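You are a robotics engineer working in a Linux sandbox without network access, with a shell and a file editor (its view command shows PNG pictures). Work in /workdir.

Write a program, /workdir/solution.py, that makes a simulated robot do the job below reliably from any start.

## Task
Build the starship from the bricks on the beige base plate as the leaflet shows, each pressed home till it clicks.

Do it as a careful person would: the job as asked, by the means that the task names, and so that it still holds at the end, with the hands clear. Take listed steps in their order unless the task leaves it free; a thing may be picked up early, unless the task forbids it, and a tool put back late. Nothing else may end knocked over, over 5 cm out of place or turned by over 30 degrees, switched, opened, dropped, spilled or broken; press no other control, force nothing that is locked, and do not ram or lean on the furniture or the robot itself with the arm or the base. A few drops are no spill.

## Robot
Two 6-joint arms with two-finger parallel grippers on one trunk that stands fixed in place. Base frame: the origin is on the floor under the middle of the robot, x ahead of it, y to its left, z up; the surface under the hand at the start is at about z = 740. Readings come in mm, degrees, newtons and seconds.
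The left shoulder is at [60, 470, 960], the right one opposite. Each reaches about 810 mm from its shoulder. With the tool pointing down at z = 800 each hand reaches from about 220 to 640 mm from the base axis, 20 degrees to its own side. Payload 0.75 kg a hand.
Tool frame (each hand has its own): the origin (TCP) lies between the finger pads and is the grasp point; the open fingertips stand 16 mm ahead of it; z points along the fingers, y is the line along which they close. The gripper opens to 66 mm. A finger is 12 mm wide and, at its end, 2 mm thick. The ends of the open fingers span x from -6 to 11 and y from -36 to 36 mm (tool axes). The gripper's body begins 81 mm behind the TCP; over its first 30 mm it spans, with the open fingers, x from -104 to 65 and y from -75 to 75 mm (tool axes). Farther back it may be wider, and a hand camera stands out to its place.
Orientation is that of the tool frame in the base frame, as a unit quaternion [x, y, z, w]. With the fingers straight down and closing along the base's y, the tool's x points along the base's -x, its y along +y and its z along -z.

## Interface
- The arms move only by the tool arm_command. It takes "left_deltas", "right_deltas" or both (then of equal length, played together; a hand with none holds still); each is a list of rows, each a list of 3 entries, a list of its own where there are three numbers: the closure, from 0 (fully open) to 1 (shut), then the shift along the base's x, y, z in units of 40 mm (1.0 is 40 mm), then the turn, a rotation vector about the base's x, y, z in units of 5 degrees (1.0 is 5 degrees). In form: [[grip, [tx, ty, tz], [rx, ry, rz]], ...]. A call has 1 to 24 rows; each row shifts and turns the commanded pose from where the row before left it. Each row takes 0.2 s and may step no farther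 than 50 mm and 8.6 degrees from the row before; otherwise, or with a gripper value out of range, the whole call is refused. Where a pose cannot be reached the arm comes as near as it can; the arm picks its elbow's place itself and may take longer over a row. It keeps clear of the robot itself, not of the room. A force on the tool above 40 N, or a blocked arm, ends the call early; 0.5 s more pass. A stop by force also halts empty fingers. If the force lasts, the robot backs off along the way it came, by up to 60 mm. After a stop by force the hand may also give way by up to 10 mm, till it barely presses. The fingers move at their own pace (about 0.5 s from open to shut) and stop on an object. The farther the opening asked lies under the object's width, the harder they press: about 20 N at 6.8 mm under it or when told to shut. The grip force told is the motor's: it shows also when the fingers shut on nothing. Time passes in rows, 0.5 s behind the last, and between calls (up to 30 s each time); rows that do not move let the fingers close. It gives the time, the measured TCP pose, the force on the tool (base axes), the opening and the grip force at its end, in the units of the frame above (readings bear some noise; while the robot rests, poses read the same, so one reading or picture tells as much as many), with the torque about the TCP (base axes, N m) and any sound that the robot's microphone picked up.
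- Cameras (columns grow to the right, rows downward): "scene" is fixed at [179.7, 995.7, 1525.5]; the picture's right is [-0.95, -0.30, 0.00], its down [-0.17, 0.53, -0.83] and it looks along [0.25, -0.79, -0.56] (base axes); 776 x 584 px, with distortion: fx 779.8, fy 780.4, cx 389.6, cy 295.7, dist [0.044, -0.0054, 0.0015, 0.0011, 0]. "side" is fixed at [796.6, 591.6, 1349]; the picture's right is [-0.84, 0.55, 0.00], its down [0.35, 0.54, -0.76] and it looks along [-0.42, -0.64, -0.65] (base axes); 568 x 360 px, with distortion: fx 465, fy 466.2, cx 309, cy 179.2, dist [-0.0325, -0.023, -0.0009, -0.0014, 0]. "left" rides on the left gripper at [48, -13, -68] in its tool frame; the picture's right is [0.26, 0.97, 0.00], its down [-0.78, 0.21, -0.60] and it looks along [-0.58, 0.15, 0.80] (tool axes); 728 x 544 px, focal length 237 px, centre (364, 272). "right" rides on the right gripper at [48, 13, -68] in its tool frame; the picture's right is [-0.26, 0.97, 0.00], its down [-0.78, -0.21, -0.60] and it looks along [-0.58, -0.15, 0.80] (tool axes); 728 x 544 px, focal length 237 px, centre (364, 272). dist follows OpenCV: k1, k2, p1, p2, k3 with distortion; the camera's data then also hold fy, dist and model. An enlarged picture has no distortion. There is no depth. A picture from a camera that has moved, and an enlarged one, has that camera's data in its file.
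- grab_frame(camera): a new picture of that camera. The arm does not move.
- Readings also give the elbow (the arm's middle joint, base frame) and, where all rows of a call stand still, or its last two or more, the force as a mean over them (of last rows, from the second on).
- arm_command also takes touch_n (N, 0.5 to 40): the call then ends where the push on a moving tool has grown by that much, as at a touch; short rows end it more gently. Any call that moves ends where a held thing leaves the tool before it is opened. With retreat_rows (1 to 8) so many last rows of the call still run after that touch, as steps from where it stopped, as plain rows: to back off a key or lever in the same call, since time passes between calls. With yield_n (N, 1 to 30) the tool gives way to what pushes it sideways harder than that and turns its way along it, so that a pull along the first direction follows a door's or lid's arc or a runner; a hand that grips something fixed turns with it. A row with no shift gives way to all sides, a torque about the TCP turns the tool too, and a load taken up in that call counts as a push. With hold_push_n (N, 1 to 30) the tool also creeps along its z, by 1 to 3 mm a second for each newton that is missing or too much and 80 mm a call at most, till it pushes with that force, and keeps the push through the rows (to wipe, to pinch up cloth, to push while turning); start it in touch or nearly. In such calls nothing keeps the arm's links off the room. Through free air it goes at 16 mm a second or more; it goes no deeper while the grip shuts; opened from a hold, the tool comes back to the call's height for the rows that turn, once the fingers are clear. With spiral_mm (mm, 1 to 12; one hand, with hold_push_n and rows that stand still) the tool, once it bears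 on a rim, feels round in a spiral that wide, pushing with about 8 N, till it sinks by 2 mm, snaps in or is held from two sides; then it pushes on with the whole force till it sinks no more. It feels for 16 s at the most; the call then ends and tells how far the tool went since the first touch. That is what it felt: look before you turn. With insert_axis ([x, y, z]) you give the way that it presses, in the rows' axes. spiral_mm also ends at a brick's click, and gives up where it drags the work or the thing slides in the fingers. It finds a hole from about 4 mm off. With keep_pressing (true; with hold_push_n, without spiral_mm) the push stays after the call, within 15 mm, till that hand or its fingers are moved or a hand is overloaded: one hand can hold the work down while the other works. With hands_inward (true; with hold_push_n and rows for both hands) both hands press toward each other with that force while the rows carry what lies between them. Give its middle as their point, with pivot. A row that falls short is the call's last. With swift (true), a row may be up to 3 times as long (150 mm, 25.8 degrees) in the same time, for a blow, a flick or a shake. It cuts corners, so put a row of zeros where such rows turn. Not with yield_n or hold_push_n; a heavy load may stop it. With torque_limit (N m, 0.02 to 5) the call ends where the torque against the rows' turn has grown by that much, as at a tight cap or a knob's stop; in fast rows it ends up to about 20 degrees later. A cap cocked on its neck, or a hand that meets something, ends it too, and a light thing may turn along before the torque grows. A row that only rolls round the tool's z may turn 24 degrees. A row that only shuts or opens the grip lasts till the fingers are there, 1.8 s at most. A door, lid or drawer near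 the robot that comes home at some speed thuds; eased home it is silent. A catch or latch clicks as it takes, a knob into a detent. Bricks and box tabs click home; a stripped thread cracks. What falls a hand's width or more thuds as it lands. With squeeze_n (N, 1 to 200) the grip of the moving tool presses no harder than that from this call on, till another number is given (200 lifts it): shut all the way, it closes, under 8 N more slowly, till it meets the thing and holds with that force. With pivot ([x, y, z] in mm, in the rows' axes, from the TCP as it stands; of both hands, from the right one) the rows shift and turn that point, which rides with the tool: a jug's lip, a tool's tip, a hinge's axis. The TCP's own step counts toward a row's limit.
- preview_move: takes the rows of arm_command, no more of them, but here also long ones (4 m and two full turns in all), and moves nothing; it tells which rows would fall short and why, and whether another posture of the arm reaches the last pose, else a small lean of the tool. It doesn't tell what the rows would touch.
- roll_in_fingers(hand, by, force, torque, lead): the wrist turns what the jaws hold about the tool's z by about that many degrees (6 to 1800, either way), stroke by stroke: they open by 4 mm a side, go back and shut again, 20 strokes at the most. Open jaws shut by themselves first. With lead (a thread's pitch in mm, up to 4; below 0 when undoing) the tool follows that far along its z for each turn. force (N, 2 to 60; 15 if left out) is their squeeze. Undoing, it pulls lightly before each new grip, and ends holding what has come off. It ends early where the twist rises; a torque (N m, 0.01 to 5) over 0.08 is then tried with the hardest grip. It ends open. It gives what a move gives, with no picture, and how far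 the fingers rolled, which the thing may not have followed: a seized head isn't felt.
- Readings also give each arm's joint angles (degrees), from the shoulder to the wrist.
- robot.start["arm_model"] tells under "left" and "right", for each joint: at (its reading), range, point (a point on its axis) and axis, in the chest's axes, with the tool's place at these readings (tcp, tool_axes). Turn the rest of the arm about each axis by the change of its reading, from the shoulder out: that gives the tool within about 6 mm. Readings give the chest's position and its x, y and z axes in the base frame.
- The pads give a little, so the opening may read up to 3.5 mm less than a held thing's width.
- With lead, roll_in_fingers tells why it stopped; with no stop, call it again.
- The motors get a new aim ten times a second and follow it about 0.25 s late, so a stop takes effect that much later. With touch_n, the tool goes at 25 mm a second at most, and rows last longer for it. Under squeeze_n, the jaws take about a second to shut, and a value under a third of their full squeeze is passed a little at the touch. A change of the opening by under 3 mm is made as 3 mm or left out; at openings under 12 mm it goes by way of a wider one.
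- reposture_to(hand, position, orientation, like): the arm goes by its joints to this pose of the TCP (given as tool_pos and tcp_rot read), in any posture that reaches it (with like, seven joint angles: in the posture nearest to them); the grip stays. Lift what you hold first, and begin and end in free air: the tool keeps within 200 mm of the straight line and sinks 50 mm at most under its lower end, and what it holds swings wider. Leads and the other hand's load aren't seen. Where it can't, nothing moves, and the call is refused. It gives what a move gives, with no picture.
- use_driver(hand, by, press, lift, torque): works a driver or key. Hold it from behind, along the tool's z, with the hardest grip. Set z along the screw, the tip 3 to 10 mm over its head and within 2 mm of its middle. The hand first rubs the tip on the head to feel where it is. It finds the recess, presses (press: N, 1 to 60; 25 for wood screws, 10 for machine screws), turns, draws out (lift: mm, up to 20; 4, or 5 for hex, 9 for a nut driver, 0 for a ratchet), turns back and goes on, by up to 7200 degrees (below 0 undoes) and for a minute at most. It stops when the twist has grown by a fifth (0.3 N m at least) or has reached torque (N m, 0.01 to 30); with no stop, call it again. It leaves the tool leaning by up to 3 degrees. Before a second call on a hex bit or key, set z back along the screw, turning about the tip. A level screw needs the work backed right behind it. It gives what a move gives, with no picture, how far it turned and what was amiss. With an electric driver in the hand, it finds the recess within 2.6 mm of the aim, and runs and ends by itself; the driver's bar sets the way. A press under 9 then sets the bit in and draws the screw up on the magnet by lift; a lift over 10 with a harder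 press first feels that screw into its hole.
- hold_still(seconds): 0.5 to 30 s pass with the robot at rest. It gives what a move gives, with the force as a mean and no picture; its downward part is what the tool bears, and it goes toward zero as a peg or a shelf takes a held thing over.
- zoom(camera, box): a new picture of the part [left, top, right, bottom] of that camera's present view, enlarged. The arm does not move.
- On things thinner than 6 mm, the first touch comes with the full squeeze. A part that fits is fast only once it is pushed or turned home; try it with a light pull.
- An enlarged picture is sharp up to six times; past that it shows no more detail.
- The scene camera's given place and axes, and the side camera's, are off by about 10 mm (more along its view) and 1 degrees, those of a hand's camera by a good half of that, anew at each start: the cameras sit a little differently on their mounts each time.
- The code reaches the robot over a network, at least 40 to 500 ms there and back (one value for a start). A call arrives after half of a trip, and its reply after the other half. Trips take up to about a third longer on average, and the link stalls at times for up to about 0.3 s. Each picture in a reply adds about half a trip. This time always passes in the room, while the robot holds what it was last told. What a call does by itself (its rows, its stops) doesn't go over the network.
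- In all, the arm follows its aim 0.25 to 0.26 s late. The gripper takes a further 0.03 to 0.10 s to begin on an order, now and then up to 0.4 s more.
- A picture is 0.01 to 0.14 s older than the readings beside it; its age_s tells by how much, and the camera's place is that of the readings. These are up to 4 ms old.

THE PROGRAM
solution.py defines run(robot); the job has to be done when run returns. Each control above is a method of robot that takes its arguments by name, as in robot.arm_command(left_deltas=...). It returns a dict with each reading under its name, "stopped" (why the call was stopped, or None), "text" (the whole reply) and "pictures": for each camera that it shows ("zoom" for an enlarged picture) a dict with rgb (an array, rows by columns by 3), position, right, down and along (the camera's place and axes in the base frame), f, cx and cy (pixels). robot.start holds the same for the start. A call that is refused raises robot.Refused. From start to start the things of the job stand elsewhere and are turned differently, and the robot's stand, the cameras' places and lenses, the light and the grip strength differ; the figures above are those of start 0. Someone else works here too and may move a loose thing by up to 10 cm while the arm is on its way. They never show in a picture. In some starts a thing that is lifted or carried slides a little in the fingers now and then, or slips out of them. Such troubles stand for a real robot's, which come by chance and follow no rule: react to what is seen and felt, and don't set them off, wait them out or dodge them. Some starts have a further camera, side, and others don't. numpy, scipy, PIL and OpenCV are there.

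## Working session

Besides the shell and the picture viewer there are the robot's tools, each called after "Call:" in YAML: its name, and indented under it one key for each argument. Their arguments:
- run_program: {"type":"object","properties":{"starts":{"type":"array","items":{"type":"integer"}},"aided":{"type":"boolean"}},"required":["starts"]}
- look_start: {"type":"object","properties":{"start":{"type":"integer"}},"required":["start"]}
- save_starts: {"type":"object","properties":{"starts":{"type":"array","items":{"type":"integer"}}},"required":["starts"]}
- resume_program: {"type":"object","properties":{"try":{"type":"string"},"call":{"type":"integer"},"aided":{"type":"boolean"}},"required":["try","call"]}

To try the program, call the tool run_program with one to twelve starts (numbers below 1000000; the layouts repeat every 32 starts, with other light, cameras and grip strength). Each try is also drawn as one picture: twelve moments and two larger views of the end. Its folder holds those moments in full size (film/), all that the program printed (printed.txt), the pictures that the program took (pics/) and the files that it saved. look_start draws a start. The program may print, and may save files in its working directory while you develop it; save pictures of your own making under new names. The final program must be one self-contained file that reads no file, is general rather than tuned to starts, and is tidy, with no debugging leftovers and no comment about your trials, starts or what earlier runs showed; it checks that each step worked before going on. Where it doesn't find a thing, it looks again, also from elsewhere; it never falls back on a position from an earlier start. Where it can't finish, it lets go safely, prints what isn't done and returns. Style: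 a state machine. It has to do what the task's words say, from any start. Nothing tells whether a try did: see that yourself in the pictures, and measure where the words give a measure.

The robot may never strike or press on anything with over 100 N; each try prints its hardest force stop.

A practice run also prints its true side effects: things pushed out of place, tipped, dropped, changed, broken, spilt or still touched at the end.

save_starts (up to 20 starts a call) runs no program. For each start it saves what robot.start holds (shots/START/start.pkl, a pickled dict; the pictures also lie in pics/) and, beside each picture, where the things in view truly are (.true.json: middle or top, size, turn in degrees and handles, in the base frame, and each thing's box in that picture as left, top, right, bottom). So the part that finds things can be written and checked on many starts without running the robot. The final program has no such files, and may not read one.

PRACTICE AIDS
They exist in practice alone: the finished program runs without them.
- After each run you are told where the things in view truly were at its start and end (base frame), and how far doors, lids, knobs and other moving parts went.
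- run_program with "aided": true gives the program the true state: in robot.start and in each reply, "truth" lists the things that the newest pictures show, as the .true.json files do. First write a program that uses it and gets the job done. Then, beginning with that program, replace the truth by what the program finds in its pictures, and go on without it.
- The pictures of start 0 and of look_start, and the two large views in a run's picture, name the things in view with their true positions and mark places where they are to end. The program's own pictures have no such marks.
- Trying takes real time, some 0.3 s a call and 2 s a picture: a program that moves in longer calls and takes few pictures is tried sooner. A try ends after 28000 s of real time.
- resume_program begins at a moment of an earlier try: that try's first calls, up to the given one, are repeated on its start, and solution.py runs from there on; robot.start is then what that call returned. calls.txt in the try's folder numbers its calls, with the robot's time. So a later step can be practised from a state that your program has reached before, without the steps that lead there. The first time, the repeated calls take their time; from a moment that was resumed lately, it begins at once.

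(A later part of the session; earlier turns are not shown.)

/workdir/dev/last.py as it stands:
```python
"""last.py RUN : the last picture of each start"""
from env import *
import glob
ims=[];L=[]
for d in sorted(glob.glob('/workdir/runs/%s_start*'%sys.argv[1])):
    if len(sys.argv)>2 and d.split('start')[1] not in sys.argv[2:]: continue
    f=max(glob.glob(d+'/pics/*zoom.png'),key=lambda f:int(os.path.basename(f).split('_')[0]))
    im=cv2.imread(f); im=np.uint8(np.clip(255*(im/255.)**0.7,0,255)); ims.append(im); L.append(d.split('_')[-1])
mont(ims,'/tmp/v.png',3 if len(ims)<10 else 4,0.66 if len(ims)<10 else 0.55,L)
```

View /tmp/v.png

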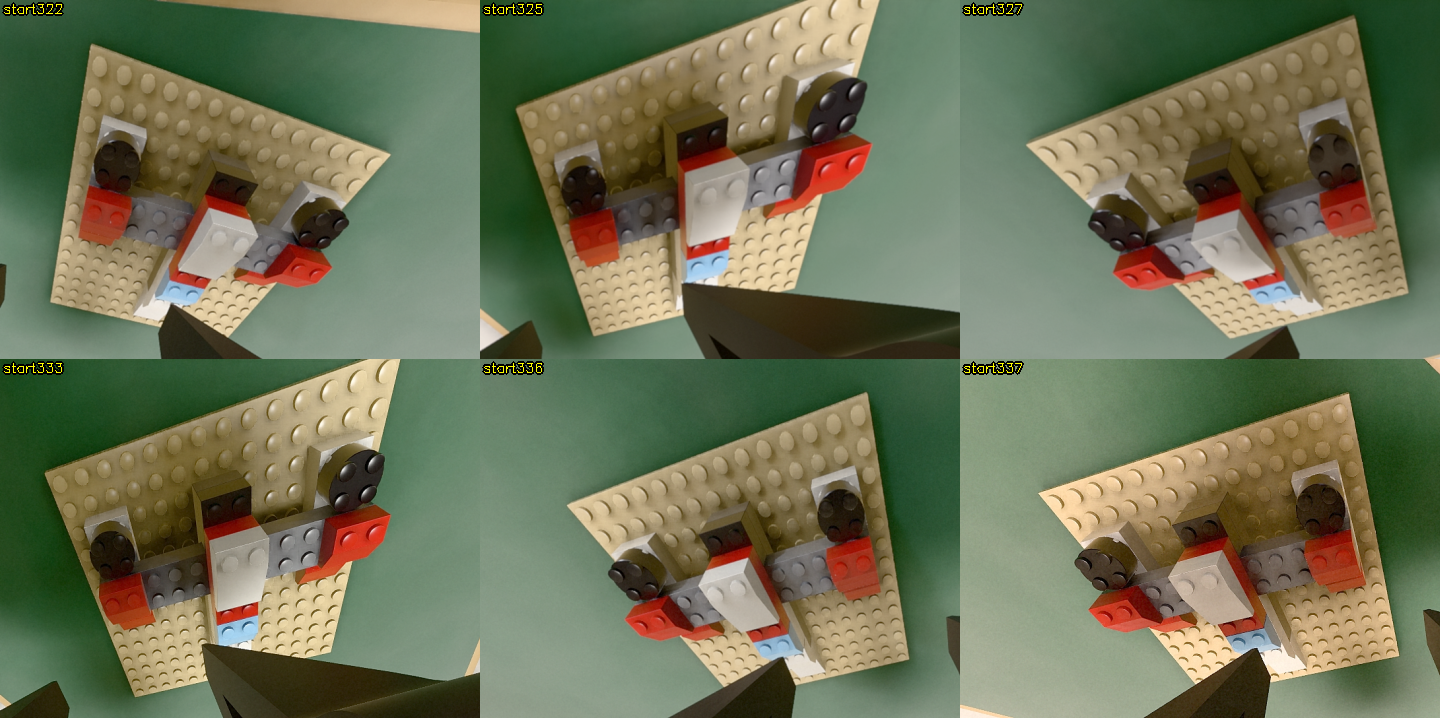

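Call:
run_program:
  starts: [326,339,355,364,377,383]

```text
start 326: the program ran to its end; ended at 2207 s after 1314 calls; force stops 2, the hardest at 49 N; side effects: none; picture: runs/049_start326/film.png
truly, at the start (base frame, mm): beige base plate middle [462.0, -41.0, 751.0], turned -88.0 degrees; dark grey two-by-four brick middle [351.0, 30.0, 755.0], turned 168.0 degrees; dark grey two-by-four brick middle [304.0, -25.0, 746.0], turned 137.0 degrees; white two-by-three sloped brick middle [282.0, -96.0, 746.0], turned -95.0 degrees; white two-by-four brick middle [429.0, -128.0, 755.0], turned 148.0 degrees; white two-by-four brick middle [577.0, -314.0, 755.0], turned 68.0 degrees; red two-by-two sloped brick middle [429.0, 124.0, 755.0], turned -92.0 degrees; red two-by-two sloped brick middle [569.0, -98.0, 755.0], turned 144.0 degrees; grey two-by-six brick middle [500.0, -217.0, 755.0], turned 46.0 degrees; grey two-by-six brick middle [488.0, 145.0, 755.0], turned 2.0 degrees; black two-by-two brick middle [427.0, 171.0, 755.0], turned -90.0 degrees; white two-by-three brick middle [425.0, -338.0, 755.0], turned -131.0 degrees; white two-by-two sloped brick middle [297.0, 237.0, 746.0], turned -52.0 degrees; black round brick middle [446.0, -421.0, 746.0], turned 35.0 degrees; black round brick middle [480.0, 188.0, 755.0], turned 95.0 degrees; red two-by-four brick middle [515.0, 318.0, 746.0], turned -69.0 degrees
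truly, at the end (base frame, mm): beige base plate middle [448.0, -38.0, 751.0], turned -90.0 degrees; dark grey two-by-four brick middle [456.0, -38.0, 758.0], turned 180.0 degrees; dark grey two-by-four brick middle [424.0, -38.0, 758.0], turned 0.0 degrees; white two-by-three sloped brick middle [428.0, -38.0, 787.0], turned 0.0 degrees; white two-by-four brick middle [424.0, 2.0, 758.0], turned 180.0 degrees; white two-by-four brick middle [424.0, -78.0, 758.0], turned 0.0 degrees; red two-by-two sloped brick middle [448.0, 2.0, 758.0], turned 0.0 degrees; red two-by-two sloped brick middle [432.0, 2.0, 777.0], turned 0.0 degrees; grey two-by-six brick middle [432.0, -62.0, 767.0], turned 90.0 degrees; grey two-by-six brick middle [432.0, -14.0, 767.0], turned -90.0 degrees; black two-by-two brick middle [416.0, -38.0, 767.0], turned 180.0 degrees; white two-by-three brick middle [452.0, -38.0, 767.0], turned 180.0 degrees; white two-by-two sloped brick middle [472.0, -38.0, 767.0], turned 0.0 degrees; black round brick middle [416.0, -78.0, 767.0], turned 0.0 degrees; black round brick middle [416.0, 2.0, 767.0], turned 90.0 degrees; red two-by-four brick middle [432.0, -38.0, 777.0], turned -180.0 degrees

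start 339: the program ran to its end; ended at 2169 s after 1505 calls; force stops 3, the hardest at 53 N; side effects: none; picture: runs/049_start339/film.png
truly, at the start (base frame, mm): beige base plate middle [454.0, -1.0, 751.0], turned 74.0 degrees; dark grey two-by-four brick middle [523.0, -166.0, 755.0], turned 120.0 degrees; dark grey two-by-four brick middle [568.0, -47.0, 755.0], turned -95.0 degrees; white two-by-three sloped brick middle [475.0, -166.0, 755.0], turned 97.0 degrees; white two-by-four brick middle [379.0, -306.0, 755.0], turned -55.0 degrees; white two-by-four brick middle [443.0, -402.0, 746.0], turned -108.0 degrees; red two-by-two sloped brick middle [451.0, 97.0, 755.0], turned 16.0 degrees; red two-by-two sloped brick middle [291.0, -213.0, 746.0], turned -24.0 degrees; grey two-by-six brick middle [298.0, -359.0, 746.0], turned -132.0 degrees; grey two-by-six brick middle [483.0, 120.0, 755.0], turned 87.0 degrees; black two-by-two brick middle [444.0, 142.0, 755.0], turned 74.0 degrees; white two-by-three brick middle [535.0, -259.0, 755.0], turned -21.0 degrees; white two-by-two sloped brick middle [293.0, 129.0, 746.0], turned 26.0 degrees; black round brick middle [317.0, -174.0, 746.0], turned -170.0 degrees; black round brick middle [465.0, 179.0, 755.0], turned 138.0 degrees; red two-by-four brick middle [565.0, 292.0, 751.0], turned 121.0 degrees
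truly, at the end (base frame, mm): beige base plate middle [430.0, -24.0, 751.0], turned 75.0 degrees; dark grey two-by-four brick middle [424.0, -48.0, 758.0], turned 75.0 degrees; dark grey two-by-four brick middle [432.0, -17.0, 758.0], turned -105.0 degrees; white two-by-three sloped brick middle [440.0, 10.0, 758.0], turned 75.0 degrees; white two-by-four brick middle [463.0, -58.0, 758.0], turned 75.0 degrees; white two-by-four brick middle [385.0, -37.0, 758.0], turned -105.0 degrees; red two-by-two sloped brick middle [465.0, -50.0, 777.0], turned 75.0 degrees; red two-by-two sloped brick middle [392.0, -14.0, 758.0], turned 75.0 degrees; grey two-by-six brick middle [403.0, -34.0, 767.0], turned 165.0 degrees; grey two-by-six brick middle [449.0, -46.0, 767.0], turned -15.0 degrees; black two-by-two brick middle [422.0, -55.0, 767.0], turned 75.0 degrees; white two-by-three brick middle [431.0, -21.0, 767.0], turned 75.0 degrees; white two-by-two sloped brick middle [437.0, -1.0, 767.0], turned 75.0 degrees; black round brick middle [460.0, -66.0, 767.0], turned -105.0 degrees; black round brick middle [383.0, -45.0, 767.0], turned 165.0 degrees; red two-by-four brick middle [426.0, -40.0, 777.0], turned 75.0 degrees
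Seen in its place and pressed hard, but a click is missing: the grey 2x6 of step 6.

start 355: the program ran to its end; ended at 2091 s after 1335 calls; force stops 1, the hardest at 40 N; side effects: none; picture: runs/049_start355/film.png
truly, at the start (base frame, mm): beige base plate middle [485.0, -82.0, 751.0], turned -76.0 degrees; dark grey two-by-four brick middle [477.0, -351.0, 755.0], turned -144.0 degrees; dark grey two-by-four brick middle [560.0, -274.0, 755.0], turned -43.0 degrees; white two-by-three sloped brick middle [551.0, -359.0, 755.0], turned -70.0 degrees; white two-by-four brick middle [583.0, -176.0, 755.0], turned 133.0 degrees; white two-by-four brick middle [299.0, -357.0, 746.0], turned 27.0 degrees; red two-by-two sloped brick middle [429.0, 74.0, 755.0], turned -92.0 degrees; red two-by-two sloped brick middle [346.0, -252.0, 755.0], turned -125.0 degrees; grey two-by-six brick middle [301.0, -244.0, 746.0], turned -66.0 degrees; grey two-by-six brick middle [483.0, 70.0, 755.0], turned 87.0 degrees; black two-by-two brick middle [438.0, 133.0, 755.0], turned 139.0 degrees; white two-by-three brick middle [341.0, -106.0, 755.0], turned -141.0 degrees; white two-by-two sloped brick middle [373.0, -143.0, 755.0], turned 78.0 degrees; black round brick middle [577.0, -448.0, 746.0], turned -92.0 degrees; black round brick middle [480.0, 138.0, 755.0], turned 95.0 degrees; red two-by-four brick middle [590.0, 110.0, 755.0], turned 114.0 degrees
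truly, at the end (base frame, mm): beige base plate middle [490.0, -71.0, 751.0], turned -86.0 degrees; dark grey two-by-four brick middle [466.0, -73.0, 758.0], turned -176.0 degrees; dark grey two-by-four brick middle [498.0, -70.0, 758.0], turned 4.0 degrees; white two-by-three sloped brick middle [526.0, -68.0, 758.0], turned 4.0 degrees; white two-by-four brick middle [463.0, -33.0, 758.0], turned -176.0 degrees; white two-by-four brick middle [470.0, -112.0, 758.0], turned 4.0 degrees; red two-by-two sloped brick middle [487.0, -31.0, 758.0], turned 4.0 degrees; red two-by-two sloped brick middle [493.0, -111.0, 758.0], turned 4.0 degrees; grey two-by-six brick middle [476.0, -96.0, 767.0], turned 94.0 degrees; grey two-by-six brick middle [473.0, -48.0, 767.0], turned 94.0 degrees; black two-by-two brick middle [458.0, -73.0, 767.0], turned 94.0 degrees; white two-by-three brick middle [494.0, -70.0, 767.0], turned -176.0 degrees; white two-by-two sloped brick middle [514.0, -69.0, 767.0], turned 4.0 degrees; black round brick middle [462.0, -113.0, 767.0], turned -176.0 degrees; black round brick middle [455.0, -33.0, 767.0], turned 4.0 degrees; red two-by-four brick middle [474.0, -72.0, 777.0], turned 4.0 degrees

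start 364: the program ran to its end; ended at 2239 s after 1377 calls; force stops 0; side effects: none; picture: runs/049_start364/film.png
truly, at the start (base frame, mm): beige base plate middle [465.0, -85.0, 751.0], turned -88.0 degrees; dark grey two-by-four brick middle [344.0, -347.0, 755.0], turned 79.0 degrees; dark grey two-by-four brick middle [333.0, -401.0, 751.0], turned -114.0 degrees; white two-by-three sloped brick middle [302.0, -292.0, 746.0], turned 145.0 degrees; white two-by-four brick middle [287.0, -25.0, 746.0], turned -10.0 degrees; white two-by-four brick middle [463.0, -460.0, 746.0], turned 119.0 degrees; red two-by-two sloped brick middle [432.0, 79.0, 755.0], turned -92.0 degrees; red two-by-two sloped brick middle [373.0, -423.0, 743.0], turned 146.0 degrees; grey two-by-six brick middle [584.0, -133.0, 755.0], turned 153.0 degrees; grey two-by-six brick middle [494.0, 69.0, 755.0], turned -25.0 degrees; black two-by-two brick middle [441.0, 113.0, 755.0], turned 162.0 degrees; white two-by-three brick middle [590.0, -313.0, 755.0], turned -131.0 degrees; white two-by-two sloped brick middle [440.0, 270.0, 746.0], turned 13.0 degrees; black round brick middle [375.0, -63.0, 755.0], turned 69.0 degrees; black round brick middle [510.0, 111.0, 755.0], turned -100.0 degrees; red two-by-four brick middle [351.0, -8.0, 755.0], turned -165.0 degrees
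truly, at the end (base frame, mm): beige base plate middle [465.0, -78.0, 751.0], turned -89.0 degrees; dark grey two-by-four brick middle [441.0, -78.0, 758.0], turned 1.0 degrees; dark grey two-by-four brick middle [473.0, -78.0, 758.0], turned -179.0 degrees; white two-by-three sloped brick middle [501.0, -77.0, 758.0], turned 0.0 degrees; white two-by-four brick middle [441.0, -38.0, 758.0], turned 1.0 degrees; white two-by-four brick middle [442.0, -118.0, 758.0], turned -179.0 degrees; red two-by-two sloped brick middle [450.0, -118.0, 777.0], turned 0.0 degrees; red two-by-two sloped brick middle [449.0, -38.0, 777.0], turned 1.0 degrees; grey two-by-six brick middle [450.0, -102.0, 767.0], turned 91.0 degrees; grey two-by-six brick middle [449.0, -54.0, 767.0], turned -89.0 degrees; black two-by-two brick middle [433.0, -78.0, 767.0], turned 91.0 degrees; white two-by-three brick middle [469.0, -78.0, 767.0], turned -180.0 degrees; white two-by-two sloped brick middle [489.0, -77.0, 767.0], turned 0.0 degrees; black round brick middle [434.0, -118.0, 767.0], turned 1.0 degrees; black round brick middle [433.0, -38.0, 768.0], turned -179.0 degrees; red two-by-four brick middle [449.0, -78.0, 777.0], turned -179.0 degrees

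start 377: the program ran to its end; ended at 2314 s after 1371 calls; force stops 4, the hardest at 52 N; side effects: none; picture: runs/049_start377/film.png
truly, at the start (base frame, mm): beige base plate middle [444.0, -18.0, 751.0], turned 82.0 degrees; dark grey two-by-four brick middle [448.0, -131.0, 755.0], turned -116.0 degrees; dark grey two-by-four brick middle [301.0, -280.0, 746.0], turned 121.0 degrees; white two-by-three sloped brick middle [602.0, -103.0, 755.0], turned -72.0 degrees; white two-by-four brick middle [327.0, -386.0, 746.0], turned 1.0 degrees; white two-by-four brick middle [541.0, -55.0, 755.0], turned 47.0 degrees; red two-by-two sloped brick middle [441.0, 122.0, 755.0], turned -92.0 degrees; red two-by-two sloped brick middle [350.0, -58.0, 755.0], turned 93.0 degrees; grey two-by-six brick middle [616.0, -173.0, 755.0], turned -49.0 degrees; grey two-by-six brick middle [471.0, 193.0, 755.0], turned -86.0 degrees; black two-by-two brick middle [439.0, 169.0, 755.0], turned -90.0 degrees; white two-by-three brick middle [306.0, -91.0, 746.0], turned -142.0 degrees; white two-by-two sloped brick middle [445.0, 353.0, 746.0], turned 89.0 degrees; black round brick middle [555.0, -185.0, 755.0], turned 76.0 degrees; black round brick middle [511.0, 174.0, 755.0], turned -116.0 degrees; red two-by-four brick middle [556.0, 156.0, 755.0], turned 129.0 degrees
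truly, at the end (base frame, mm): beige base plate middle [444.0, -22.0, 751.0], turned 86.0 degrees; dark grey two-by-four brick middle [443.0, -46.0, 758.0], turned -94.0 degrees; dark grey two-by-four brick middle [445.0, -14.0, 758.0], turned 86.0 degrees; white two-by-three sloped brick middle [443.0, -42.0, 787.0], turned 86.0 degrees; white two-by-four brick middle [403.0, -43.0, 758.0], turned 86.0 degrees; white two-by-four brick middle [483.0, -49.0, 758.0], turned 86.0 degrees; red two-by-two sloped brick middle [484.0, -25.0, 758.0], turned 86.0 degrees; red two-by-two sloped brick middle [404.0, -19.0, 758.0], turned 86.0 degrees; grey two-by-six brick middle [467.0, -40.0, 767.0], turned 176.0 degrees; grey two-by-six brick middle [419.0, -36.0, 767.0], turned -4.0 degrees; black two-by-two brick middle [442.0, -54.0, 767.0], turned -94.0 degrees; white two-by-three brick middle [445.0, -18.0, 767.0], turned -94.0 degrees; white two-by-two sloped brick middle [446.0, 2.0, 768.0], turned 86.0 degrees; black round brick middle [482.0, -57.0, 767.0], turned 176.0 degrees; black round brick middle [402.0, -51.0, 767.0], turned 176.0 degrees; red two-by-four brick middle [443.0, -38.0, 777.0], turned 86.0 degrees
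Seen in its place and pressed hard, but a click is missing: the red 2x4 of step 10.

start 383: the program ran to its end; ended at 2278 s after 1374 calls; force stops 3, the hardest at 50 N; side effects: none; picture: runs/049_start383/film.png
truly, at the start (base frame, mm): beige base plate middle [473.0, -103.0, 751.0], turned 7.0 degrees; dark grey two-by-four brick middle [387.0, -275.0, 755.0], turned -177.0 degrees; dark grey two-by-four brick middle [524.0, -426.0, 755.0], turned 111.0 degrees; white two-by-three sloped brick middle [438.0, -363.0, 755.0], turned 157.0 degrees; white two-by-four brick middle [529.0, -280.0, 755.0], turned -16.0 degrees; white two-by-four brick middle [305.0, -470.0, 746.0], turned 61.0 degrees; red two-by-two sloped brick middle [429.0, 24.0, 755.0], turned -92.0 degrees; red two-by-two sloped brick middle [595.0, -311.0, 755.0], turned -170.0 degrees; grey two-by-six brick middle [299.0, -375.0, 746.0], turned 114.0 degrees; grey two-by-six brick middle [498.0, -3.0, 755.0], turned -44.0 degrees; black two-by-two brick middle [427.0, 71.0, 755.0], turned -90.0 degrees; white two-by-three brick middle [362.0, -178.0, 755.0], turned -9.0 degrees; white two-by-two sloped brick middle [329.0, 74.0, 749.0], turned 90.0 degrees; black round brick middle [470.0, -261.0, 755.0], turned 124.0 degrees; black round brick middle [469.0, 77.0, 755.0], turned 132.0 degrees; red two-by-four brick middle [578.0, -23.0, 755.0], turned 7.0 degrees
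truly, at the end (base frame, mm): beige base plate middle [465.0, -110.0, 751.0], turned 6.0 degrees; dark grey two-by-four brick middle [473.0, -109.0, 758.0], turned -174.0 degrees; dark grey two-by-four brick middle [441.0, -112.0, 758.0], turned -174.0 degrees; white two-by-three sloped brick middle [501.0, -106.0, 758.0], turned 6.0 degrees; white two-by-four brick middle [446.0, -152.0, 758.0], turned 6.0 degrees; white two-by-four brick middle [437.0, -73.0, 758.0], turned 6.0 degrees; red two-by-two sloped brick middle [454.0, -151.0, 777.0], turned 6.0 degrees; red two-by-two sloped brick middle [461.0, -70.0, 758.0], turned 6.0 degrees; grey two-by-six brick middle [452.0, -135.0, 767.0], turned -84.0 degrees; grey two-by-six brick middle [447.0, -88.0, 767.0], turned -84.0 degrees; black two-by-two brick middle [433.0, -113.0, 767.0], turned -84.0 degrees; white two-by-three brick middle [469.0, -109.0, 767.0], turned 6.0 degrees; white two-by-two sloped brick middle [489.0, -107.0, 767.0], turned 6.0 degrees; black round brick middle [438.0, -153.0, 767.0], turned 96.0 degrees; black round brick middle [429.0, -73.0, 767.0], turned 96.0 degrees; red two-by-four brick middle [449.0, -111.0, 777.0], turned 6.0 degrees
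```

```bash
cd /workdir/dev; python3 last.py 049; cmp /workdir/solution.py /tmp/solution_048.py && echo same; wc -l /workdir/solution.py
```

```text
same
2665 /workdir/solution.py
```

View /tmp/v.png

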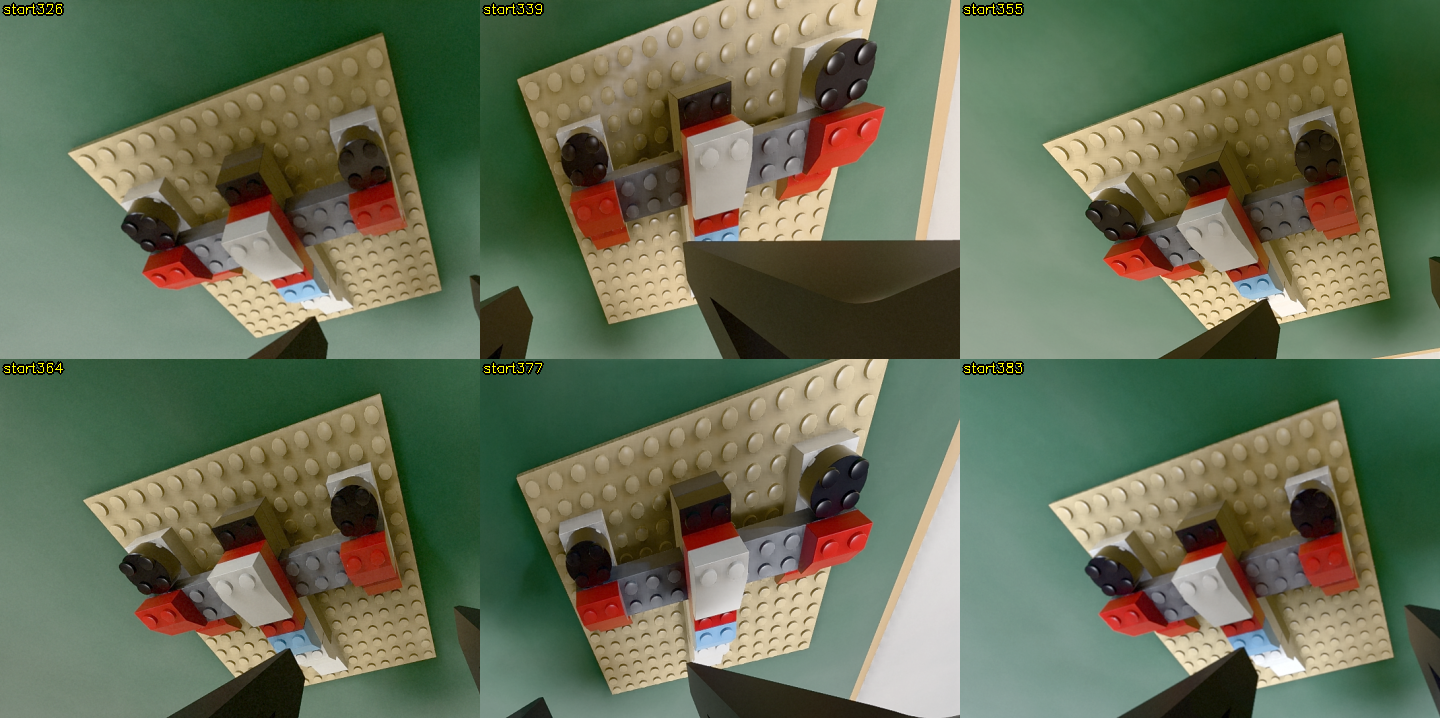

